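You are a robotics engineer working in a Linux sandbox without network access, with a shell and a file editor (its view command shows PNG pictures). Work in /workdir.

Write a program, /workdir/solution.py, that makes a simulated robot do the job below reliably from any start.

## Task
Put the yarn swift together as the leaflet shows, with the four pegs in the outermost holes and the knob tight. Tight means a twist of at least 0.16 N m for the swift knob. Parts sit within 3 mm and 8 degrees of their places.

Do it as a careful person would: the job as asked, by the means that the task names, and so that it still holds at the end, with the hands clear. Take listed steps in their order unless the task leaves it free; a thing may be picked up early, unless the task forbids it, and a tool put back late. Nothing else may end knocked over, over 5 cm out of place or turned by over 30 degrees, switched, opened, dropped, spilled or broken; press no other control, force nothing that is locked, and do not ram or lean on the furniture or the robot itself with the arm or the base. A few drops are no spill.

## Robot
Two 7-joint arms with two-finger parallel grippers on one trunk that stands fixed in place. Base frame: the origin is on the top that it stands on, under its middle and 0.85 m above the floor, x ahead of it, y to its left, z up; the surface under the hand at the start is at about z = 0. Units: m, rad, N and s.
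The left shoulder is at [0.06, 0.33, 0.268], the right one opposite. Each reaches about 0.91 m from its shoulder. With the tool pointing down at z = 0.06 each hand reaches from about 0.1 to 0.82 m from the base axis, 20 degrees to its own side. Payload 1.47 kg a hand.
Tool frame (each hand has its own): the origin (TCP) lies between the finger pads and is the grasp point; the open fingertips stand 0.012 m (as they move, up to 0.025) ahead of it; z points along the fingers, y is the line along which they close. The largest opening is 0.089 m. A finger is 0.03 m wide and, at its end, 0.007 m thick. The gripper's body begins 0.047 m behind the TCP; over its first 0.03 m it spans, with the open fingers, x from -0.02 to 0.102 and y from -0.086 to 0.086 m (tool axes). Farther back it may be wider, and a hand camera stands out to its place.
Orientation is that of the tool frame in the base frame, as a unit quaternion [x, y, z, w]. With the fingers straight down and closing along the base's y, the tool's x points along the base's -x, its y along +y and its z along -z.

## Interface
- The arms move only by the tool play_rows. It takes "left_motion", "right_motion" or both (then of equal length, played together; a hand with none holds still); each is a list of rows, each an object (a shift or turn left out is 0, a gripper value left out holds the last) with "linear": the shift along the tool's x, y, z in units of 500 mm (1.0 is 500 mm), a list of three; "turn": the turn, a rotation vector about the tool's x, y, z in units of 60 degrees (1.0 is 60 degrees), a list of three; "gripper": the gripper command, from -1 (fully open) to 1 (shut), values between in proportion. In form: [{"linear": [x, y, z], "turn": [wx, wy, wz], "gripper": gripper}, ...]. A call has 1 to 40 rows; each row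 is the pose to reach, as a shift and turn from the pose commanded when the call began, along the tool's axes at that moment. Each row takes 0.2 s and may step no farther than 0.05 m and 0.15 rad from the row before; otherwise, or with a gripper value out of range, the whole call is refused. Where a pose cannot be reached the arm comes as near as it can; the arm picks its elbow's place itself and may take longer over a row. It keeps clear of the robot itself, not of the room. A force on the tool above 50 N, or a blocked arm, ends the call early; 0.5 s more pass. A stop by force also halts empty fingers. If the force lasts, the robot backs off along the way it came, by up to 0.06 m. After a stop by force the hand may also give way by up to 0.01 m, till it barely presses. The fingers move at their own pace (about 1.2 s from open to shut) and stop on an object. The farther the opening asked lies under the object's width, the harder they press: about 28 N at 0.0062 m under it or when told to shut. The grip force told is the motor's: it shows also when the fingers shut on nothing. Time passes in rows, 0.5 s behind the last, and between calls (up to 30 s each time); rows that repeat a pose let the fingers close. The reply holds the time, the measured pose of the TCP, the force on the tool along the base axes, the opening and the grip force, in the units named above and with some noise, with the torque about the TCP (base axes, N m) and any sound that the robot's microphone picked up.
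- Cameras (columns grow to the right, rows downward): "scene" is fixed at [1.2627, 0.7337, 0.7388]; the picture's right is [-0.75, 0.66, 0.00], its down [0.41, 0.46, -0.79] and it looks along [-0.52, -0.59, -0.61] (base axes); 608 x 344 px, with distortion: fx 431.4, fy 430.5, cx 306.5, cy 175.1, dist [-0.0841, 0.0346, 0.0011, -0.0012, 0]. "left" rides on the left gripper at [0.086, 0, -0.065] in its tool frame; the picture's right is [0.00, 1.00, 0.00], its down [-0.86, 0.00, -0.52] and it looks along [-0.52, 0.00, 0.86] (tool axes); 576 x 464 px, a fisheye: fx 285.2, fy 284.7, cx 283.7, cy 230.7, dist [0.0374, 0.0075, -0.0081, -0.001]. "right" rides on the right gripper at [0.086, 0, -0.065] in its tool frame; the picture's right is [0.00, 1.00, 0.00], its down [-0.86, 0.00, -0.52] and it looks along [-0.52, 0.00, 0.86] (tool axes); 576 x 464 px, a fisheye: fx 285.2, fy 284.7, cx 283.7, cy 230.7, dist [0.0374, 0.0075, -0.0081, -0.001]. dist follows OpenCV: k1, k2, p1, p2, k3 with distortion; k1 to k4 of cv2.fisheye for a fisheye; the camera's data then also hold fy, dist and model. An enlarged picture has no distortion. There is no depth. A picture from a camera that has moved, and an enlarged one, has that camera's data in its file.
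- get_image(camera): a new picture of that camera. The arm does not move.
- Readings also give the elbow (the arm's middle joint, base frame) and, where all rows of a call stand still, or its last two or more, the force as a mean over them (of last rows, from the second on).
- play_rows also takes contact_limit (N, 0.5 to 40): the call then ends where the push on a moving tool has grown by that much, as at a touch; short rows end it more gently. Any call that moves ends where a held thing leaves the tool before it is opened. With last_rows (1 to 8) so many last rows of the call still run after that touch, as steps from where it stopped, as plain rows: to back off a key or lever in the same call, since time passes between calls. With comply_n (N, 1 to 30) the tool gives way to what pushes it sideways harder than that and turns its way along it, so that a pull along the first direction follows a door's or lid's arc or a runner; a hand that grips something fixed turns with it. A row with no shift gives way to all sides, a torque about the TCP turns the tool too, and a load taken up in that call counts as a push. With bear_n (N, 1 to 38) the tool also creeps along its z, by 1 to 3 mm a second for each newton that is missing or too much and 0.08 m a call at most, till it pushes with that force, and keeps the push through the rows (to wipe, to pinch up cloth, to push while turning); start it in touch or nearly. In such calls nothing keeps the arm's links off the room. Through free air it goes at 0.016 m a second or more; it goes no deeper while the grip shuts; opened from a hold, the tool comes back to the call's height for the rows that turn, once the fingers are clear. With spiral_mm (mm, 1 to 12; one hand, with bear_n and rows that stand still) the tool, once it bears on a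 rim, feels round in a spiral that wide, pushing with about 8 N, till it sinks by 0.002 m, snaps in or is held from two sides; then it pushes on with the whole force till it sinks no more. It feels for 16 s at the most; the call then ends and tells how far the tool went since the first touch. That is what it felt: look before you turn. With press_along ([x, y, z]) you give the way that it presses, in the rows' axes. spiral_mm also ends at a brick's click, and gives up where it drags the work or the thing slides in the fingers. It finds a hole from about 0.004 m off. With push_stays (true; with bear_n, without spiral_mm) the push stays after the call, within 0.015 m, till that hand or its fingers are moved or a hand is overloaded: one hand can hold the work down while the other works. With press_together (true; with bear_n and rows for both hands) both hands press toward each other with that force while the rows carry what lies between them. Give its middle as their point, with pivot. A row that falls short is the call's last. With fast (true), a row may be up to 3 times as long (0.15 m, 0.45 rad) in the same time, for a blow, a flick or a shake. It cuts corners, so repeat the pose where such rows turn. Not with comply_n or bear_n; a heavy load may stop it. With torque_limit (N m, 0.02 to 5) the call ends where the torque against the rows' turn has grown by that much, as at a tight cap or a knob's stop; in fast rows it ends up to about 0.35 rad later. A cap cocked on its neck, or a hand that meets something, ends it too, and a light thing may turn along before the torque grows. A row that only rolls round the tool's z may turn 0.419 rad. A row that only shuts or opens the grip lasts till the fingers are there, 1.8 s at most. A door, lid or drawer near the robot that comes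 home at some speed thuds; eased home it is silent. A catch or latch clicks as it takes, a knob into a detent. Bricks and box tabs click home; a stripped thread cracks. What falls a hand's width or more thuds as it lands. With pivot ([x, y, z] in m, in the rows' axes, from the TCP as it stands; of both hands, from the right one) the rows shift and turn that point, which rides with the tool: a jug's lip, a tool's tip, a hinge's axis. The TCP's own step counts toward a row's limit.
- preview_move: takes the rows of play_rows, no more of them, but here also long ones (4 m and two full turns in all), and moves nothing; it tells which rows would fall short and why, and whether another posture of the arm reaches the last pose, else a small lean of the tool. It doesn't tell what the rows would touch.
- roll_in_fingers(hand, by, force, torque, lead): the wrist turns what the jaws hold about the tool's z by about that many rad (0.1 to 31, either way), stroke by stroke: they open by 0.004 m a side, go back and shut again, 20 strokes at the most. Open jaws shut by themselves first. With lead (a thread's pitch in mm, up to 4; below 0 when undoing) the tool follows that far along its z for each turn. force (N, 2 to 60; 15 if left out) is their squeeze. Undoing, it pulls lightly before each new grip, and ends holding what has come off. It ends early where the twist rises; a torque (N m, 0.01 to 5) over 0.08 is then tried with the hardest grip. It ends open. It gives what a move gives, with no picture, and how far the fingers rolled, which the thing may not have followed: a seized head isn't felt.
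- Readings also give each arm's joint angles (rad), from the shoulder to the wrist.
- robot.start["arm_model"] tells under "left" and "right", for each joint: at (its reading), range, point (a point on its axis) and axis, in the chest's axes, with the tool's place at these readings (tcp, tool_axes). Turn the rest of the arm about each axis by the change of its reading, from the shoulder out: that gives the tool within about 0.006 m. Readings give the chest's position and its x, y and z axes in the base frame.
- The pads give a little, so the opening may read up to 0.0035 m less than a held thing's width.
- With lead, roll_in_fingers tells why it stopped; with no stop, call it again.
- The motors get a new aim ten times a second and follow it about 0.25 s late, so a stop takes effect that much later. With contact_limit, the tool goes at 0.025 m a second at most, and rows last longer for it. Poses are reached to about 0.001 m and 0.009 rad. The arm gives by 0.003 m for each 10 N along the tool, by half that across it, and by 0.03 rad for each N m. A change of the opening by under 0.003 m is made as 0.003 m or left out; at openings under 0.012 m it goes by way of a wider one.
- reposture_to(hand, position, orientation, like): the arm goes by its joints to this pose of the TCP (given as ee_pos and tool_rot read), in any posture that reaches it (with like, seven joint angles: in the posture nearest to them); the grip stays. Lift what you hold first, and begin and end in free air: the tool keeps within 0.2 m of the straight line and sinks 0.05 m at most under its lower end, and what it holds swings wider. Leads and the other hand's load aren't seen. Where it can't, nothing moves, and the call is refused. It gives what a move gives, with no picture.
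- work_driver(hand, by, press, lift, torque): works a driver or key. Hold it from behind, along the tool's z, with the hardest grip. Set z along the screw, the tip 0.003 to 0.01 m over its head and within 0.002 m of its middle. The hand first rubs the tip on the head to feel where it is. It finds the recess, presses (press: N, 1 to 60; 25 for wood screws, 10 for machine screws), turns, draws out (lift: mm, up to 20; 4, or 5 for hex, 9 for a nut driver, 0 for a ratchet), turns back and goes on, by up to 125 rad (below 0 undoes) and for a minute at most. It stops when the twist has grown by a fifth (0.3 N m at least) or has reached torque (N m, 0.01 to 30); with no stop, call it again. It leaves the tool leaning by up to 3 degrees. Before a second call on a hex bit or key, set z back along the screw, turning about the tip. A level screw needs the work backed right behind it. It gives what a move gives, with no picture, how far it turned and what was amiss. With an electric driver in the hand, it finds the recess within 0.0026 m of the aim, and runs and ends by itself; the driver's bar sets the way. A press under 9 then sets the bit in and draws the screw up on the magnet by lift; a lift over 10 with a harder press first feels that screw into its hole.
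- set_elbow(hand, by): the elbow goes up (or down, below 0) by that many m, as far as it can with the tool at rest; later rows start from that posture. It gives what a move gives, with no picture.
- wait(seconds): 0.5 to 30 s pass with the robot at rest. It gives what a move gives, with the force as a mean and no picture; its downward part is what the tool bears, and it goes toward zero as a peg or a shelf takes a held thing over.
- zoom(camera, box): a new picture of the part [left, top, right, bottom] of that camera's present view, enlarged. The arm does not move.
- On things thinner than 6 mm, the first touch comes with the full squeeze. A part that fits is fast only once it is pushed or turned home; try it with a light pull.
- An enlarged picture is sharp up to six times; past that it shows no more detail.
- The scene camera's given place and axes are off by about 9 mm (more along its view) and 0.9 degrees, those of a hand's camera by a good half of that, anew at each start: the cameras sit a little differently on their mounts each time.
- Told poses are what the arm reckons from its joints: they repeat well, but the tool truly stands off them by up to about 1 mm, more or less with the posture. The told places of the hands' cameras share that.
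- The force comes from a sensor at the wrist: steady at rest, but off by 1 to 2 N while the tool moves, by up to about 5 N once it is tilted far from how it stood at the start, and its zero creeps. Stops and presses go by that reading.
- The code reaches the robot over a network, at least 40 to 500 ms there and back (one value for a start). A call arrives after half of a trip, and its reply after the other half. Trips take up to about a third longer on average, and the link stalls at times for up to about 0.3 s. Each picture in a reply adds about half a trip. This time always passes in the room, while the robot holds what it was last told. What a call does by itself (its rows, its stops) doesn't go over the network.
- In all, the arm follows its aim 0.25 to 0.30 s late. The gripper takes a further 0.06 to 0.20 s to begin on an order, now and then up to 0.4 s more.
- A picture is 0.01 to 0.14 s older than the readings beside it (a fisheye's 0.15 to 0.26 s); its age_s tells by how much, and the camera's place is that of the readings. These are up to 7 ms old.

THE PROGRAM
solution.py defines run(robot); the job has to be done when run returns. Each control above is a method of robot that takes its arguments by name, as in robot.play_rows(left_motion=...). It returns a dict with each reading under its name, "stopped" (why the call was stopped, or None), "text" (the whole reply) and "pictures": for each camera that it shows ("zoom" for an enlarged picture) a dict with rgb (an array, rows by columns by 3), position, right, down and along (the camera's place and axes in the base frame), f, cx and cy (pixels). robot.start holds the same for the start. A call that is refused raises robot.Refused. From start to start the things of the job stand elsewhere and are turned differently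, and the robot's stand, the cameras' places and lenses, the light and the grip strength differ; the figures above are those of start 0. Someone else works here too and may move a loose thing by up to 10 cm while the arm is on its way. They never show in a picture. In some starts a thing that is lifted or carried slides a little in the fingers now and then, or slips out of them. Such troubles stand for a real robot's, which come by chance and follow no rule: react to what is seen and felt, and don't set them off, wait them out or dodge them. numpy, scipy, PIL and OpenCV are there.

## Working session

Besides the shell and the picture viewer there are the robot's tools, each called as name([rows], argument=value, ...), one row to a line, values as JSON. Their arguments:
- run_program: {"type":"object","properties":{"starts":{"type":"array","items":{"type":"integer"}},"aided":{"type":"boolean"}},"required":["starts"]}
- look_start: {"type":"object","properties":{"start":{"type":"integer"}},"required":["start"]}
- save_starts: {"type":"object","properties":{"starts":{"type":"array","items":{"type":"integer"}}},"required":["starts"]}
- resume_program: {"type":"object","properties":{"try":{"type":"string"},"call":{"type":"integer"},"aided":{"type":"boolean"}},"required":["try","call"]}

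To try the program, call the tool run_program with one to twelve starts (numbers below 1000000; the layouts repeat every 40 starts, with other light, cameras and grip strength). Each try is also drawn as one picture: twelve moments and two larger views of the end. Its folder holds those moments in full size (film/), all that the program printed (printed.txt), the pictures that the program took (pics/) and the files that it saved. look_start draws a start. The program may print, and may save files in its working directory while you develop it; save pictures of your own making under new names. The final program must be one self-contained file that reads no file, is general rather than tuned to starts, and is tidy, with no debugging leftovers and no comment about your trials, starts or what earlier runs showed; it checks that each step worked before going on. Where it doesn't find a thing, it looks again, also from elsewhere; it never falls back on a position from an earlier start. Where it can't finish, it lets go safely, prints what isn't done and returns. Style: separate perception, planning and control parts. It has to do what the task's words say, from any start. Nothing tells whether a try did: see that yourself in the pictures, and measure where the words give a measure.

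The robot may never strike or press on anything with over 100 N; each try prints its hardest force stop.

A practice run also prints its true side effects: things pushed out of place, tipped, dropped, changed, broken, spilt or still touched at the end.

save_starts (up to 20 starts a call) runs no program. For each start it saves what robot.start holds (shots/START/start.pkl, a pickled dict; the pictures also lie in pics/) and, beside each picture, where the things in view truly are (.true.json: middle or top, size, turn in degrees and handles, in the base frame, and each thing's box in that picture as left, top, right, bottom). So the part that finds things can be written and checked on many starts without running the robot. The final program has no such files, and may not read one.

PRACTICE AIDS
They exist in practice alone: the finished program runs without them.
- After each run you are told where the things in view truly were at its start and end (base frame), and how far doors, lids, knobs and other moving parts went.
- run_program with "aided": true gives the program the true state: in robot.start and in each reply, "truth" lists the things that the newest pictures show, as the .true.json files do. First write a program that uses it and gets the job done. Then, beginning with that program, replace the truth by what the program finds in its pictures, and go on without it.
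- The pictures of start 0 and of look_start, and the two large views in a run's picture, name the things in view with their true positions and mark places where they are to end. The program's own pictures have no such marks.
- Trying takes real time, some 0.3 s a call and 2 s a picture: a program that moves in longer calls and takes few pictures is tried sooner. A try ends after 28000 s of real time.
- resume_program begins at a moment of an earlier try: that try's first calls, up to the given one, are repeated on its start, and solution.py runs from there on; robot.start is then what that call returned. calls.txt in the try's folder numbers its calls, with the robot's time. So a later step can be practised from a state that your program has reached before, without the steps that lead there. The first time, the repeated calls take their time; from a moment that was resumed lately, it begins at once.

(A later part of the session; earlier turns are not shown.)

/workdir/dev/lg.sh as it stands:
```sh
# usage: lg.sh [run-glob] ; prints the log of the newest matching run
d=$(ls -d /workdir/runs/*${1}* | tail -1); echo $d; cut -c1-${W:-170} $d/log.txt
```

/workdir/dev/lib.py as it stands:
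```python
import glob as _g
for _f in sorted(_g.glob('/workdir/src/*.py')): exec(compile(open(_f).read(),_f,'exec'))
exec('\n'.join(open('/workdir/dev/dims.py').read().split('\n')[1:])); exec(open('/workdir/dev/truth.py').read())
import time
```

run_program(starts=[0,2,8,4,28,25], aided=true)

```text
start 0: the program ran to its end; ended at 707 s after 369 calls; force stops 0; side effects: none; picture: runs/018_start0/film.png
truly, at the start (base frame, m): swift arm middle [0.75, 0.282, 0.019], turned 180.0 degrees; swift arm middle [0.55, 0.34, 0.019], turned -180.0 degrees; nylon washer middle [0.758, 0.182, 0.014], turned 127.0 degrees; nylon washer middle [0.535, 0.128, 0.014], turned 162.0 degrees; swift peg middle [0.875, 0.187, 0.071], turned 180.0 degrees; swift peg middle [0.805, 0.187, 0.071], turned 180.0 degrees; swift peg middle [0.495, 0.187, 0.071], turned 180.0 degrees; swift peg middle [0.425, 0.187, 0.071], turned 180.0 degrees; swift knob middle [0.407, 0.237, 0.021], turned 35.0 degrees; label printer power switch middle [0.44, -0.19, 0.073], turned to -7.0 degrees (shut -7.0, open 7.0); parcel scale tare button middle [0.555, -0.164, 0.019], slid to -0.0 (shut 0.0, open 0.002); label printer print button middle [0.345, -0.19, 0.07], slid to -0.0 (shut 0.0, open 0.002); label printer lid middle [0.39, -0.266, 0.095], turned to -0.0 degrees (shut 0.0, open 100.0); parcel scale middle [0.61, -0.25, 0.009], turned 180.0 degrees; label printer middle [0.39, -0.205, 0.034], turned -180.0 degrees; swift foot middle [0.65, 0.187, 0.058], turned -180.0 degrees
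truly, at the end (base frame, m): swift arm middle [0.65, 0.186, 0.074], turned 150.0 degrees; swift arm middle [0.65, 0.187, 0.074], turned -121.0 degrees; nylon washer middle [0.65, 0.187, 0.089], turned 148.0 degrees; swift peg middle [0.807, 0.096, 0.123], turned 162.0 degrees; swift peg middle [0.742, 0.342, 0.123], turned -165.0 degrees; swift peg middle [0.559, 0.032, 0.123], turned -106.0 degrees; swift peg middle [0.494, 0.276, 0.124], turned -168.0 degrees; swift knob middle [0.65, 0.187, 0.106], turned 157.0 degrees; label printer lid middle [0.39, -0.266, 0.095], turned to -0.0 degrees (shut 0.0, open 100.0); swift foot middle [0.65, 0.187, 0.058], turned 180.0 degrees; swift kit board middle [0.65, 0.242, 0.016], turned -180.0 degrees; label printer plug middle [0.23, -0.399, 0.12], turned -180.0 degrees; label printer power switch middle [0.44, -0.19, 0.073], turned to -7.0 degrees (shut -7.0, open 7.0); label printer print button middle [0.345, -0.19, 0.07], slid to -0.0 (shut 0.0, open 0.002); label printer middle [0.39, -0.205, 0.034], turned -180.0 degrees; label printer cord middle [0.286, -0.369, 0.022]
truly, parts that move: label printer power switch turns from -7 (shut) to 7 (open) degrees: -7 at the start, -7 to -7 on the way, -7 at the end; parcel scale tare button slides from 0 (shut) to 2 (open) mm: -0 at the start, -0 to -0 on the way, -0 at the end; label printer print button slides from 0 (shut) to 2 (open) mm: -0 at the start, -0 to -0 on the way, -0 at the end; label printer lid turns from 0 (shut) to 100 (open) degrees: -0 at the start, -0 to -0 on the way, -0 at the end; work table second drawer slides from 0 (shut) to 296 (open) mm: 0 at the start, 0 to 0 on the way, 0 at the end; work table third drawer slides from 0 (shut) to 296 (open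) mm: 0 at the start, 0 to 0 on the way, 0 at the end; eyelet press ram slides from 0 (shut) to 22 (open) mm: -0 at the start, -0 to -0 on the way, -0 at the end; eyelet press lever turns from 0 (shut) to 50 (open) degrees: -0 at the start, -0 to -0 on the way, -0 at the end

start 2: the program ran to its end; ended at 927 s after 468 calls; force stops 0; side effects: none; picture: runs/018_start2/film.png
truly, at the start (base frame, m): swift arm middle [0.75, 0.282, 0.019], turned 180.0 degrees; swift arm middle [0.55, 0.34, 0.019], turned -180.0 degrees; nylon washer middle [0.745, 0.157, 0.014], turned 180.0 degrees; nylon washer middle [0.395, 0.114, 0.013], turned -2.0 degrees; swift peg middle [0.875, 0.187, 0.071], turned 180.0 degrees; swift peg middle [0.805, 0.187, 0.071], turned 180.0 degrees; swift peg middle [0.495, 0.187, 0.071], turned 180.0 degrees; swift peg middle [0.425, 0.187, 0.071], turned 180.0 degrees; swift knob middle [0.542, 0.227, 0.021], turned -116.0 degrees; eyelet press lever middle [0.17, 0.055, 0.299], turned to -0.0 degrees (shut 0.0, open 50.0); label printer power switch middle [0.44, -0.19, 0.073], turned to -7.0 degrees (shut -7.0, open 7.0); label printer print button middle [0.345, -0.19, 0.07], slid to -0.0 (shut 0.0, open 0.002); label printer lid middle [0.39, -0.266, 0.095], turned to -0.0 degrees (shut 0.0, open 100.0); eyelet press ram middle [0.17, 0.03, 0.109], slid to -0.0 (shut 0.0, open 0.022); label printer middle [0.39, -0.205, 0.034], turned -180.0 degrees; parcel scale tare button middle [0.555, -0.164, 0.019], slid to -0.0 (shut 0.0, open 0.002)
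truly, at the end (base frame, m): swift arm middle [0.65, 0.186, 0.074], turned -142.0 degrees; swift arm middle [0.65, 0.186, 0.074], turned 128.0 degrees; nylon washer middle [0.649, 0.186, 0.059], turned 156.0 degrees; nylon washer middle [0.65, 0.186, 0.089], turned 101.0 degrees; swift peg middle [0.761, 0.044, 0.123], turned 129.0 degrees; swift peg middle [0.805, 0.187, 0.071], turned 180.0 degrees; swift peg middle [0.495, 0.187, 0.071], turned 180.0 degrees; swift peg middle [0.425, 0.187, 0.071], turned 180.0 degrees; swift knob middle [0.65, 0.187, 0.106], turned -149.0 degrees; swift foot middle [0.65, 0.187, 0.058], turned 180.0 degrees; label printer lid middle [0.39, -0.266, 0.095], turned to -0.0 degrees (shut 0.0, open 100.0); label printer plug middle [0.23, -0.399, 0.12], turned -180.0 degrees; swift kit board middle [0.65, 0.242, 0.016], turned 180.0 degrees; label printer power switch middle [0.44, -0.19, 0.073], turned to -7.0 degrees (shut -7.0, open 7.0); label printer print button middle [0.345, -0.19, 0.07], slid to -0.0 (shut 0.0, open 0.002); label printer middle [0.39, -0.205, 0.034], turned -180.0 degrees
truly, parts that move: eyelet press lever turns from 0 (shut) to 50 (open) degrees: -0 at the start, -0 to -0 on the way, -0 at the end; label printer power switch turns from -7 (shut) to 7 (open) degrees: -7 at the start, -7 to -7 on the way, -7 at the end; label printer print button slides from 0 (shut) to 2 (open) mm: -0 at the start, -0 to -0 on the way, -0 at the end; label printer lid turns from 0 (shut) to 100 (open) degrees: -0 at the start, -0 to -0 on the way, -0 at the end; eyelet press ram slides from 0 (shut) to 22 (open) mm: -0 at the start, -0 to -0 on the way, -0 at the end; parcel scale tare button slides from 0 (shut) to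 2 (open) mm: -0 at the start, -0 to -0 on the way, -0 at the end; work table second drawer slides from 0 (shut) to 296 (open) mm: 0 at the start, 0 to 0 on the way, 0 at the end; work table third drawer slides from 0 (shut) to 296 (open) mm: 0 at the start, 0 to 0 on the way, 0 at the end
Trying again: the peg did not go in.
Stopped, since the peg could not be put in its place. Not done: peg, peg, peg, peg.

start 8: the program ran to its end; ended at 83 s after 99 calls; force stops 0; side effects: none; picture: runs/018_start8/film.png
truly, at the start (base frame, m): swift arm middle [0.75, 0.282, 0.019], turned 180.0 degrees; swift arm middle [0.55, 0.34, 0.019], turned 180.0 degrees; nylon washer middle [0.741, 0.213, 0.014], turned 76.0 degrees; nylon washer middle [0.512, 0.13, 0.014], turned -146.0 degrees; swift peg middle [0.875, 0.187, 0.071], turned 180.0 degrees; swift peg middle [0.805, 0.187, 0.071], turned 180.0 degrees; swift peg middle [0.495, 0.187, 0.071], turned 180.0 degrees; swift peg middle [0.425, 0.187, 0.071], turned 180.0 degrees; swift knob middle [0.417, 0.107, 0.016], turned 40.0 degrees; label printer power switch middle [0.44, -0.19, 0.073], turned to -7.0 degrees (shut -7.0, open 7.0); label printer print button middle [0.345, -0.19, 0.07], slid to -0.0 (shut 0.0, open 0.002); label printer lid middle [0.39, -0.266, 0.095], turned to -0.0 degrees (shut 0.0, open 100.0); parcel scale tare button middle [0.555, -0.164, 0.019], slid to -0.0 (shut 0.0, open 0.002); label printer middle [0.39, -0.205, 0.034], turned -180.0 degrees; eyelet press lever middle [0.17, 0.055, 0.299], turned to -0.0 degrees (shut 0.0, open 50.0); parcel scale middle [0.61, -0.25, 0.009], turned 180.0 degrees
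truly, at the end (base frame, m): swift arm middle [0.75, 0.282, 0.019], turned 180.0 degrees; swift arm middle [0.55, 0.34, 0.019], turned 180.0 degrees; nylon washer middle [0.741, 0.213, 0.014], turned 76.0 degrees; nylon washer middle [0.512, 0.13, 0.014], turned -146.0 degrees; swift peg middle [0.875, 0.187, 0.071], turned 180.0 degrees; swift peg middle [0.805, 0.187, 0.071], turned 180.0 degrees; swift peg middle [0.495, 0.187, 0.071], turned 180.0 degrees; swift peg middle [0.425, 0.187, 0.071], turned 180.0 degrees; swift knob middle [0.417, 0.107, 0.016], turned 40.0 degrees; label printer lid middle [0.39, -0.266, 0.095], turned to -0.0 degrees (shut 0.0, open 100.0); label printer plug middle [0.23, -0.399, 0.12], turned -180.0 degrees; label printer power switch middle [0.44, -0.19, 0.073], turned to -7.0 degrees (shut -7.0, open 7.0); label printer print button middle [0.345, -0.19, 0.07], slid to -0.0 (shut 0.0, open 0.002); eyelet press lever middle [0.17, 0.055, 0.299], turned to -0.0 degrees (shut 0.0, open 50.0); label printer middle [0.39, -0.205, 0.034], turned -180.0 degrees; label printer cord middle [0.286, -0.369, 0.022]
truly, parts that move: label printer power switch turns from -7 (shut) to 7 (open) degrees: -7 at the start, -7 to -7 on the way, -7 at the end; label printer print button slides from 0 (shut) to 2 (open) mm: -0 at the start, -0 to -0 on the way, -0 at the end; label printer lid turns from 0 (shut) to 100 (open) degrees: -0 at the start, -0 to -0 on the way, -0 at the end; parcel scale tare button slides from 0 (shut) to 2 (open) mm: -0 at the start, -0 to -0 on the way, -0 at the end; eyelet press lever turns from 0 (shut) to 50 (open) degrees: -0 at the start, -0 to -0 on the way, -0 at the end; eyelet press ram slides from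 0 (shut) to 22 (open) mm: -0 at the start, -0 to -0 on the way, -0 at the end
Trying again: no hand can get at the washer.
Stopped, since the washer was lost. Not done: lower washer, lower arm, upper arm, upper washer, knob, peg, peg, peg, peg.

start 4: the program ran to its end; ended at 843 s after 614 calls; force stops 0; side effects: none; picture: runs/018_start4/film.png
truly, at the start (base frame, m): swift arm middle [0.19, -0.235, 0.019], turned -45.0 degrees; swift arm middle [0.29, -0.417, 0.019], turned -45.0 degrees; nylon washer middle [0.281, -0.15, 0.014], turned -45.0 degrees; nylon washer middle [0.177, -0.423, 0.005], turned -126.0 degrees; swift peg middle [0.168, -0.079, 0.071], turned -45.0 degrees; swift peg middle [0.218, -0.129, 0.071], turned -45.0 degrees; swift peg middle [0.437, -0.348, 0.071], turned -45.0 degrees; swift peg middle [0.486, -0.397, 0.071], turned -45.0 degrees; swift knob middle [0.381, -0.329, 0.021], turned -56.0 degrees; parcel scale tare button middle [0.643, -0.057, 0.019], slid to -0.0 (shut 0.0, open 0.002); yarn swift leaflet middle [0.45, 0.253, 0.133], turned -45.0 degrees; swift foot middle [0.327, -0.238, 0.058], turned -45.0 degrees; swift kit board middle [0.288, -0.277, 0.016], turned -45.0 degrees; parcel scale middle [0.665, 0.042, 0.009], turned -45.0 degrees; label printer power switch middle [0.742, -0.12, 0.073], turned to -7.0 degrees (shut -7.0, open 7.0); eyelet press lever middle [0.76, -0.485, 0.299], turned to -0.0 degrees (shut 0.0, open 50.0)
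truly, at the end (base frame, m): swift arm middle [0.328, -0.239, 0.074], turned -7.0 degrees; swift arm middle [0.328, -0.239, 0.074], turned -97.0 degrees; nylon washer middle [0.328, -0.239, 0.059], turned 10.0 degrees; nylon washer middle [0.328, -0.238, 0.089], turned -17.0 degrees; swift peg middle [0.168, -0.079, 0.071], turned -45.0 degrees; swift peg middle [0.218, -0.129, 0.071], turned -45.0 degrees; swift peg middle [0.437, -0.348, 0.071], turned -45.0 degrees; swift peg middle [0.487, -0.397, 0.071], turned -45.0 degrees; swift knob middle [0.3, -0.236, 0.099], turned 106.0 degrees; yarn swift leaflet middle [0.45, 0.253, 0.133], turned -45.0 degrees; eyelet press lever middle [0.76, -0.485, 0.299], turned to -0.0 degrees (shut 0.0, open 50.0); knitting machine needle ring middle [0.115, 0.555, 0.181], turned to -0.0 degrees (shut 0.0, open 360.0); work table third drawer middle [0.474, -0.58, -0.146], slid to 0.0 (shut 0.0, open 0.296); eyelet press ram middle [0.778, -0.467, 0.109], slid to -0.0 (shut 0.0, open 0.022); swift kit board middle [0.289, -0.277, 0.016], turned -45.0 degrees; knitting machine middle [0.143, 0.519, 0.128], turned -45.0 degrees
truly, parts that move: parcel scale tare button slides from 0 (shut) to 2 (open) mm: -0 at the start, -0 to -0 on the way, -0 at the end; label printer power switch turns from -7 (shut) to 7 (open) degrees: -7 at the start, -7 to -7 on the way, -7 at the end; eyelet press lever turns from 0 (shut) to 50 (open) degrees: -0 at the start, -0 to -0 on the way, -0 at the end; work table second drawer slides from 0 (shut) to 296 (open) mm: 0 at the start, 0 to 0 on the way, 0 at the end; eyelet press ram slides from 0 (shut) to 22 (open) mm: -0 at the start, -0 to -0 on the way, -0 at the end; label printer print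 button slides from 0 (shut) to 2 (open) mm: -0 at the start, -0 to -0 on the way, -0 at the end; work table third drawer slides from 0 (shut) to 296 (open) mm: 0 at the start, 0 to 0 on the way, 0 at the end; knitting machine needle ring turns from 0 (shut) to 360 (open) degrees: -0 at the start, -0 to -0 on the way, -0 at the end
Trying again: the part slipped out of the fingers.
Trying again: the part slipped out of the fingers.
Stopped, since the knob was lost. Not done: knob, peg, peg, peg, peg.

start 28: the program ran to its end; ended at 965 s after 484 calls; force stops 0; side effects: none; picture: runs/018_start28/film.png
truly, at the start (base frame, m): swift arm middle [0.75, 0.282, 0.019], turned 180.0 degrees; swift arm middle [0.55, 0.34, 0.019], turned -180.0 degrees; nylon washer middle [0.745, 0.157, 0.014], turned 180.0 degrees; nylon washer middle [0.38, 0.185, 0.014], turned 36.0 degrees; swift peg middle [0.875, 0.187, 0.071], turned 180.0 degrees; swift peg middle [0.805, 0.187, 0.071], turned 180.0 degrees; swift peg middle [0.495, 0.187, 0.071], turned 180.0 degrees; swift peg middle [0.425, 0.187, 0.071], turned 180.0 degrees; swift knob middle [0.447, 0.238, 0.021], turned -46.0 degrees; eyelet press lever middle [0.17, 0.055, 0.299], turned to -0.0 degrees (shut 0.0, open 50.0); label printer power switch middle [0.44, -0.19, 0.073], turned to -7.0 degrees (shut -7.0, open 7.0); label printer print button middle [0.345, -0.19, 0.07], slid to -0.0 (shut 0.0, open 0.002); label printer lid middle [0.39, -0.266, 0.095], turned to -0.0 degrees (shut 0.0, open 100.0); eyelet press ram middle [0.17, 0.03, 0.109], slid to -0.0 (shut 0.0, open 0.022); label printer middle [0.39, -0.205, 0.034], turned -180.0 degrees; parcel scale tare button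 middle [0.555, -0.164, 0.019], slid to -0.0 (shut 0.0, open 0.002)
truly, at the end (base frame, m): swift arm middle [0.65, 0.187, 0.074], turned -144.0 degrees; swift arm middle [0.65, 0.186, 0.074], turned 126.0 degrees; nylon washer middle [0.65, 0.186, 0.059], turned 156.0 degrees; nylon washer middle [0.65, 0.187, 0.089], turned 73.0 degrees; swift peg middle [0.757, 0.041, 0.123], turned 129.0 degrees; swift peg middle [0.795, 0.293, 0.123], turned -165.0 degrees; swift peg middle [0.505, 0.08, 0.124], turned -178.0 degrees; swift peg middle [0.543, 0.331, 0.123], turned -154.0 degrees; swift knob middle [0.65, 0.187, 0.106], turned -17.0 degrees; label printer lid middle [0.39, -0.266, 0.095], turned to -0.0 degrees (shut 0.0, open 100.0); swift kit board middle [0.65, 0.242, 0.016], turned 180.0 degrees; swift foot middle [0.65, 0.187, 0.058], turned 180.0 degrees; label printer plug middle [0.23, -0.399, 0.12], turned -180.0 degrees; label printer power switch middle [0.44, -0.19, 0.073], turned to -7.0 degrees (shut -7.0, open 7.0); label printer print button middle [0.345, -0.19, 0.07], slid to -0.0 (shut 0.0, open 0.002); label printer middle [0.39, -0.205, 0.034], turned -180.0 degrees
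truly, parts that move: eyelet press lever turns from 0 (shut) to 50 (open) degrees: -0 at the start, -0 to -0 on the way, -0 at the end; label printer power switch turns from -7 (shut) to 7 (open) degrees: -7 at the start, -7 to -7 on the way, -7 at the end; label printer print button slides from 0 (shut) to 2 (open) mm: -0 at the start, -0 to -0 on the way, -0 at the end; label printer lid turns from 0 (shut) to 100 (open) degrees: -0 at the start, -0 to -0 on the way, -0 at the end; eyelet press ram slides from 0 (shut) to 22 (open) mm: -0 at the start, -0 to -0 on the way, -0 at the end; parcel scale tare button slides from 0 (shut) to 2 (open) mm: -0 at the start, -0 to -0 on the way, -0 at the end; work table second drawer slides from 0 (shut) to 296 (open) mm: 0 at the start, 0 to 0 on the way, 0 at the end; work table third drawer slides from 0 (shut) to 296 (open) mm: 0 at the start, 0 to 0 on the way, 0 at the end

start 25: the program ran to its end; ended at 305 s after 231 calls; force stops 0; side effects: none; picture: runs/018_start25/film.png
truly, at the start (base frame, m): swift arm middle [0.75, 0.282, 0.019], turned 180.0 degrees; swift arm middle [0.55, 0.34, 0.019], turned 180.0 degrees; nylon washer middle [0.744, 0.19, 0.014], turned -89.0 degrees; nylon washer middle [0.557, 0.217, 0.014], turned -1.0 degrees; swift peg middle [0.875, 0.187, 0.071], turned 180.0 degrees; swift peg middle [0.805, 0.187, 0.071], turned 180.0 degrees; swift peg middle [0.495, 0.187, 0.071], turned 180.0 degrees; swift peg middle [0.425, 0.187, 0.071], turned 180.0 degrees; swift knob middle [0.359, 0.108, 0.016], turned 105.0 degrees; label printer power switch middle [0.44, -0.19, 0.073], turned to -7.0 degrees (shut -7.0, open 7.0); parcel scale tare button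 middle [0.555, -0.164, 0.019], slid to -0.0 (shut 0.0, open 0.002); label printer print button middle [0.345, -0.19, 0.07], slid to -0.0 (shut 0.0, open 0.002); label printer lid middle [0.39, -0.266, 0.095], turned to -0.0 degrees (shut 0.0, open 100.0); label printer middle [0.39, -0.205, 0.034], turned -180.0 degrees; eyelet press lever middle [0.17, 0.055, 0.299], turned to -0.0 degrees (shut 0.0, open 50.0); parcel scale middle [0.61, -0.25, 0.009], turned 180.0 degrees
truly, at the end (base frame, m): swift arm middle [0.65, 0.186, 0.074], turned -143.0 degrees; swift arm middle [0.65, 0.186, 0.074], turned 127.0 degrees; nylon washer middle [0.65, 0.186, 0.059], turned -120.0 degrees; nylon washer middle [0.557, 0.217, 0.014], turned -1.0 degrees; swift peg middle [0.875, 0.187, 0.071], turned -180.0 degrees; swift peg middle [0.805, 0.187, 0.071], turned -180.0 degrees; swift peg middle [0.495, 0.187, 0.071], turned -180.0 degrees; swift peg middle [0.425, 0.187, 0.071], turned -180.0 degrees; swift knob middle [0.396, 0.263, 0.021], turned 90.0 degrees; swift foot middle [0.65, 0.187, 0.058], turned -180.0 degrees; swift kit board middle [0.65, 0.242, 0.016], turned -180.0 degrees; label printer lid middle [0.39, -0.266, 0.095], turned to -0.0 degrees (shut 0.0, open 100.0); label printer plug middle [0.23, -0.399, 0.12], turned -180.0 degrees; label printer power switch middle [0.44, -0.19, 0.073], turned to -7.0 degrees (shut -7.0, open 7.0); label printer print button middle [0.345, -0.19, 0.07], slid to -0.0 (shut 0.0, open 0.002); label printer middle [0.39, -0.205, 0.034], turned -180.0 degrees
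truly, parts that move: label printer power switch turns from -7 (shut) to 7 (open) degrees: -7 at the start, -7 to -7 on the way, -7 at the end; parcel scale tare button slides from 0 (shut) to 2 (open) mm: -0 at the start, -0 to -0 on the way, -0 at the end; label printer print button slides from 0 (shut) to 2 (open) mm: -0 at the start, -0 to -0 on the way, -0 at the end; label printer lid turns from 0 (shut) to 100 (open) degrees: -0 at the start, -0 to -0 on the way, -0 at the end; eyelet press lever turns from 0 (shut) to 50 (open) degrees: -0 at the start, -0 to -0 on the way, -0 at the end; work table second drawer slides from 0 (shut) to 296 (open) mm: 0 at the start, 0 to 0 on the way, 0 at the end; eyelet press ram slides from 0 (shut) to 22 (open) mm: -0 at the start, -0 to -0 on the way, -0 at the end; work table third drawer slides from 0 (shut) to 296 (open) mm: 0 at the start, 0 to 0 on the way, 0 at the end
Trying again: no hand can get at the knob.
Trying again: no hand can get at the knob.
Trying again: no hand can get at the washer.
Trying again: no hand can get at the washer.
Trying again: no hand can get at the washer.
Trying again: no hand can get at the washer.
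Trying again: no hand can get at the washer.
Trying again: no hand can get at the washer.
Trying again: no hand can get at the washer.
Trying again: no hand can get at the washer.
Stopped, since the washer could not be put in its place. Not done: upper washer, knob, peg, peg, peg, peg.
```

```bash
cd /workdir; for s in 0 2 8 4 28 25; do tail -1 runs/018_start$s/log.txt | cut -c1-200; done; W=175 sh dev/lg.sh 018_start8 | grep -v ' \. ' | head -70
```

```text
  707  END real 1343 s, 88 pictures {'zoom': (79, 80), 'get_image': (9, 10), 'reposture_to': (21, 71), 'wait': (57, 85), 'play_rows': (200, 661), 'roll_in_fingers': (3, 396)} cpu 40
  927  END real 1749 s, 144 pictures {'zoom': (122, 156), 'get_image': (22, 33), 'reposture_to': (19, 71), 'wait': (83, 140), 'play_rows': (219, 856), 'roll_in_fingers': (3, 435)} cpu 60
   82  END real 154 s, 74 pictures {'zoom': (60, 60), 'get_image': (14, 13), 'reposture_to': (13, 40), 'wait': (12, 13)} cpu 28
  841  END real 1544 s, 174 pictures {'zoom': (145, 154), 'get_image': (29, 28), 'reposture_to': (43, 164), 'wait': (93, 141), 'play_rows': (304, 973)} cpu 85
  965  END real 1693 s, 131 pictures {'zoom': (116, 137), 'get_image': (15, 21), 'reposture_to': (20, 68), 'wait': (85, 138), 'play_rows': (245, 854), 'roll_in_fingers': (3, 426)} cpu 50
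  305  END real 516 s, 80 pictures {'zoom': (65, 68), 'get_image': (15, 19), 'reposture_to': (17, 55), 'wait': (39, 51), 'play_rows': (95, 269)} cpu 54
/workdir/runs/018_start8
    0   f0 p1 fingers sup 0.94 (440.9 327.7 276.3) yaw 179.8 tilt 179.8 d [0.7 3.3 5.6] 
    0   f1 p3 fingers sup 0.90 (455.6 -93.7 269.0) yaw -179.4 tilt 179.5 d [ 2.1  2.7 -5.4] 
    0   route -> cost 0.0 z 0.27/0.25 to (612 195 254) yaw -120 lean 30
    5    f2 p7 felt sup 0.84 (648.8 244.6 9.0) yaw 0.0 tilt 0.0 d [8.8 4.6 0. ] 
    5    f3 p8 foot sup 0.96 (649.1 188.6 8.1) yaw 0.0 tilt 0.0 d [-4.7 -1.  -0.9] err [-0.9  1.6 -0.9]
    5    f4 p9 speg sup 0.92 (804.1 188.3 70.3) yaw 0.0 tilt 0.0 d [ 5.2 -1.3 -0.2] err [-0.9  1.3 -0.7]
    5    f5 p10 speg sup 0.94 (873.9 188.4 70.2) yaw 0.0 tilt 0.0 d [ 0.1  3.8 -0.3] err [-1.1  1.4 -0.8]
    5    f6 p11 speg sup 0.21 (635.6 198.3 70.5) yaw 0.0 tilt 0.0 d [6.7 3.7 0. ] err [140.6  11.3  -0.5]
    5    f7 p11 speg sup 0.27 (634.9 196.5 71.6) yaw -0.0 tilt 2.7 d [6.1 1.9 1.1] err [139.9   9.5   0.6]
    5    f8 p12 speg sup 0.19 (652.9 204.8 70.6) yaw 0.0 tilt 0.0 d [ 4.  -9.8  0.1] err [-152.1   17.8   -0.4]
    5    f9 p12 speg sup 0.25 (648.6 206.6 70.1) yaw -0.0 tilt 3.2 d [-0.2 -8.  -0.4] err [153.6  19.6  -0.9]
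    5    f10 p13 speg sup 0.17 (576.2 272.6 70.5) yaw 0.0 tilt 0.0 d [ 2.4 -7.  -0. ] err [81.2 85.6 -0.5]
    5    f11 p13 speg sup 0.27 (572.5 275.0 70.0) yaw 0.8 tilt 13.5 d [-1.4 -4.5 -0.5] err [77.5 88.  -1. ]
    5    f12 p14 speg sup 0.11 (639.5 273.1 70.5) yaw 0.0 tilt 0.0 d [ 0.7 -6.5 -0. ] err [144.5  86.1  -0.5]
    5    f13 p14 speg sup 0.17 (641.1 280.5 65.3) yaw -0.1 tilt 7.7 d [ 2.3  0.9 -5.2] err [146.1  93.5  -5.7]
    5    f14 p15 speg sup 0.15 (629.7 232.1 70.5) yaw 0.0 tilt 0.0 d [-4.1 -7.5  0. ] err [134.7  45.1  -0.5]
    5    f15 p15 speg sup 0.32 (631.8 233.3 67.7) yaw -0.2 tilt 6.3 d [-2.1 -6.2 -2.8] err [136.8  46.3  -3.3]
    5    f16 p16 speg sup 0.14 (608.9 274.6 70.5) yaw 0.0 tilt 0.0 d [ 0.1  0.  -0. ] err [113.9  87.6  -0.5]
    5    f17 p16 speg sup 0.13 (608.9 274.5 70.9) yaw -0.0 tilt 0.3 d [ 0.  -0.1  0.4] err [113.9  87.5  -0.1]
    5    f18 p7 e notch up sup 0.97 (748.5 284.1 18.8) yaw -180.0 tilt 0.0 d [-0.3 -0.5 -0.2] err [-1.5  2.1 -0.2]
    5    f19 p7 e notch up sup 0.94 (548.9 342.0 18.8) yaw -180.0 tilt 0.0 d [ 0.  -0.1 -0.2] err [-1.1  2.  -0.2]
    5    f20 p19 washer sup 0.99 (740.2 214.4 12.9) yaw 0.0 tilt 0.0 d [-3.6 -0.2 -1.1] err [-0.8  1.4 -1.1]
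    5    f21 p20 washer sup 0.99 (511.0 131.2 12.8) yaw 0.0 tilt 0.0 d [ 2.2 -3.4 -1.2] err [-1.   1.2 -1.2]
    5    f22 p21 knob sup 0.13 (834.5 179.6 42.5) yaw 2.5 tilt 0.0 d [0.7 0.  0. ] err [417.5  72.6  26.5]
    5    f23 p21 knob sup 0.29 (825.3 185.9 41.0) yaw -0.5 tilt 50.4 d [-9.2  6.3 -1.5] err [408.3  78.9  25. ]
    5    f24 p21 knob sup 0.13 (834.6 179.5 42.0) yaw 2.9 tilt 31.7 d [ 0.2 -0.1 -0.5] err [417.6  72.5  26. ]
    5    f25 p21 knob sup 0.17 (821.5 186.9 38.6) yaw -4.0 tilt 16.8 d [-12.9   7.3  -3.9] err [404.5  79.9  22.6]
    5    f26 p21 knob sup 0.24 (824.4 186.3 35.2) yaw 3.2 tilt 18.9 d [-10.1   6.8  -7.3] err [407.4  79.3  19.2]
    5    f27 p21 knob sup 0.33 (826.4 185.7 38.1) yaw 3.0 tilt 48.0 d [-8.1  6.1 -4.4] err [409.4  78.7  22.1]
    5    f28 p22 knob sup 0.43 (733.3 215.6 29.3) yaw 2.6 tilt 0.0 d [-0.5  1.1 -0.1] err [316.3 108.6  13.3]
    5    f29 p22 knob sup 0.87 (736.5 215.2 23.2) yaw -3.0 tilt 13.2 d [ 3.3 -0.4 -6.1] err [319.5 108.2   7.2]
    5    f30 p22 knob sup 0.87 (739.0 214.8 14.9) yaw -0.7 tilt 11.8 d [  5.7  -0.9 -14.4] err [322.  107.8  -1.1]
    5    f31 p22 knob sup 0.63 (736.3 215.0 22.9) yaw 2.0 tilt 25.5 d [ 3.  -0.7 -6.4] err [319.3 108.    6.9]
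    5    f32 p22 knob sup 0.78 (735.7 214.8 26.4) yaw 6.1 tilt 18.5 d [ 2.4 -0.9 -2.9] err [318.7 107.8  10.4]
    5    f33 p22 knob sup 0.62 (735.0 215.0 27.7) yaw -2.4 tilt 31.7 d [ 1.7 -0.6 -1.6] err [318.  108.   11.7]
    5   route -> cost 0.0 z 0.25/0.27 to (341 176 268) yaw -150 lean 15
    5   parking -> r (390 -330 370) yaw -45 lean 0 cost 0.1 q [ 0.63 -0.56 -0.44  2.09 -0.23  1.57 -2.11]
    5   route -> cost 0.9 z 0.27/0.37 to (390 -330 370) yaw -45 lean 0
   16    f34 p24 speg sup 0.84 (424.3 188.5 69.7) yaw 0.0 tilt 0.0 d [-4.5  4.  -0.8] err [-0.7  1.5 -1.3]
   16    f35 p24 speg sup 0.65 (426.4 187.1 53.3) yaw -0.0 tilt 1.0 d [ -2.4   2.5 -17.2] err [  1.4   0.1 -17.7]
   16    f36 p25 speg sup 0.87 (494.6 188.4 70.3) yaw 0.0 tilt 0.0 d [-4.2  3.8 -0.2] err [-0.4  1.4 -0.7]
   16  survey -> foot(649.1 188.6 8.1) yaw 0.0 tilt 0.0; peg(804.1 188.3 70.3) yaw 0.0 tilt 0.0; peg(873.9 188.4 70.2) yaw 0.0 tilt 0.0; tch up(748.5 284.1 18.8) yaw -180.0 ti
   16  install === washer (740.2 214.4 12.9) yaw 0.0 tilt 0.0
   16     pick -> None
   16    hover !! Trouble no hand can get at the washer
   16   take !! Trouble no hand can get at the washer
   16   search washer
   16    route -> cost 0.0 z 0.27/0.23 to (707 193 225) yaw -150 lean 30
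   21     f37 p27 washer sup 0.12 (783.4 279.5 33.8) yaw 0.0 tilt 0.0 d [-0.4 -0.1  0. ] err [42.4 66.5 19.8]
   21     f38 p27 washer sup 0.18 (780.5 281.3 34.3) yaw -1.8 tilt 61.2 d [-2.9  1.8  0.5] err [39.5 68.3 20.3]
   21     f39 p27 washer sup 0.15 (783.5 279.8 32.3) yaw 1.3 tilt 27.2 d [ 0.   0.3 -1.5] err [42.5 66.8 18.3]
   21     f40 p27 washer sup 0.20 (780.6 282.4 34.1) yaw 6.2 tilt 36.9 d [-2.8  2.9  0.3] err [39.6 69.4 20.1]
   21     f41 p27 washer sup 0.20 (780.6 282.5 33.2) yaw -3.2 tilt 36.4 d [-2.8  3.  -0.6] err [39.6 69.5 19.2]
   21     f42 p27 washer sup 0.20 (779.0 280.6 29.7) yaw -9.1 tilt 51.7 d [-4.4  1.1 -4.2] err [38.  67.6 15.7]
   21     f43 p28 washer sup 0.15 (717.5 279.4 33.7) yaw 0.0 tilt 0.0 d [-6.3 -0.2 -0.1] err [-23.5  66.4  19.7]
   21     f44 p28 washer sup 0.20 (717.3 281.5 34.5) yaw 0.8 tilt 62.3 d [-0.2  2.1  0.8] err [-23.7  68.5  20.5]
   21     f45 p28 washer sup 0.27 (726.3 281.9 32.1) yaw 40.1 tilt 81.1 d [ 8.8  2.5 -1.6] err [-14.7  68.9  18.1]
   21     f46 p28 washer sup 0.19 (717.3 282.6 33.5) yaw 4.0 tilt 36.5 d [-0.2  3.2 -0.2] err [-23.7  69.6  19.5]
   21     f47 p28 washer sup 0.21 (717.3 282.7 33.1) yaw -5.6 tilt 36.7 d [-0.2  3.3 -0.6] err [-23.7  69.7  19.1]
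   21     f48 p28 washer sup 0.16 (722.0 279.1 34.7) yaw -12.1 tilt 59.9 d [ 4.5 -0.2  1. ] err [-19.   66.1  20.7]
   21     f49 p29 washer sup 0.09 (833.9 279.6 33.7) yaw 0.0 tilt 0.0 d [ 0.1  0.1 -0.1] err [92.9 66.6 19.7]
   21     f50 p29 washer sup 0.15 (834.0 281.4 34.3) yaw -7.6 tilt 63.4 d [0.1 1.8 0.6] err [93.  68.4 20.3]
   21     f51 p29 washer sup 0.12 (836.3 279.8 32.4) yaw 1.1 tilt 27.2 d [ 2.4  0.2 -1.3] err [95.3 66.8 18.4]
   21     f52 p29 washer sup 0.14 (834.1 282.5 33.7) yaw 6.5 tilt 36.8 d [ 0.2  2.8 -0. ] err [93.1 69.5 19.7]
   21     f53 p29 washer sup 0.15 (834.6 282.5 33.7) yaw 2.3 tilt 40.4 d [0.7 2.9 0. ] err [93.6 69.5 19.7]
   21     f54 p29 washer sup 0.12 (833.6 279.6 33.6) yaw -2.4 tilt 31.7 d [-0.3 -0.1 -0.1] err [92.6 66.6 19.6]
   21     f55 p30 washer sup 0.09 (664.1 284.5 33.8) yaw 0.0 tilt 0.0 d [-4.7  4.9  0.1] err [-76.9  71.5  19.8]
   21     f56 p30 washer sup 0.14 (663.4 281.8 32.7) yaw 8.0 tilt 62.7 d [-0.7 -2.7 -1.1] err [-77.6  68.8  18.7]
   21     f57 p30 washer sup 0.10 (664.3 284.6 34.1) yaw 4.7 tilt 39.0 d [0.2 0.2 0.2] err [-76.7  71.6  20.1]
```

```bash
cd /workdir && for s in 0 2 8 4 28 25; do stat -c '%y %n' runs/018_start$s/log.txt runs/018_start$s/film.png; done; ls -la --time-style=full-iso runs/018_start0 | head -20; nproc; python3 dev/show.py 018_start8 29 30 21 20
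```

```text
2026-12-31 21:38:04.768045967 +0000 runs/018_start0/log.txt
1970-01-01 00:00:00.000000000 +0000 runs/018_start0/film.png
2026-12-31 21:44:51.516065412 +0000 runs/018_start2/log.txt
1970-01-01 00:00:00.000000000 +0000 runs/018_start2/film.png
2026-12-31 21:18:36.895990136 +0000 runs/018_start8/log.txt
1970-01-01 00:00:00.000000000 +0000 runs/018_start8/film.png
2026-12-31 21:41:21.280055362 +0000 runs/018_start4/log.txt
1970-01-01 00:00:00.000000000 +0000 runs/018_start4/film.png
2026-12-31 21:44:17.940063807 +0000 runs/018_start28/log.txt
1970-01-01 00:00:00.000000000 +0000 runs/018_start28/film.png
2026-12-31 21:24:18.268018810 +0000 runs/018_start25/log.txt
1970-01-01 00:00:00.000000000 +0000 runs/018_start25/film.png
total 2332
drwxr-xr-x  4 agent agent    4096 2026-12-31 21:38:23.492046862 +0000 .
drwxr-xr-x 26 agent agent    4096 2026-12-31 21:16:04.243982838 +0000 ..
-rw-r--r--  1 agent agent    7327 1970-01-01 00:00:00.000000000 +0000 calls.txt
drwxr-xr-x  2 agent agent    4096 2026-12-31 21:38:23.352046856 +0000 film
-rw-r--r--  1 agent agent 1684653 1970-01-01 00:00:00.000000000 +0000 film.png
-rw-r--r--  1 agent agent  533596 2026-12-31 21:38:04.768045967 +0000 fits.pkl
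-rw-r--r--  1 agent agent   26854 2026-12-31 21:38:04.768045967 +0000 log.txt
drwxr-xr-x  2 agent agent    4096 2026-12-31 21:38:03.067824175 +0000 pics
-rw-r--r--  1 agent agent       0 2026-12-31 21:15:41.345248046 +0000 printed.txt
-rw-r--r--  1 agent agent  105220 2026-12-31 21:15:40.995183844 +0000 solution.py
2
```

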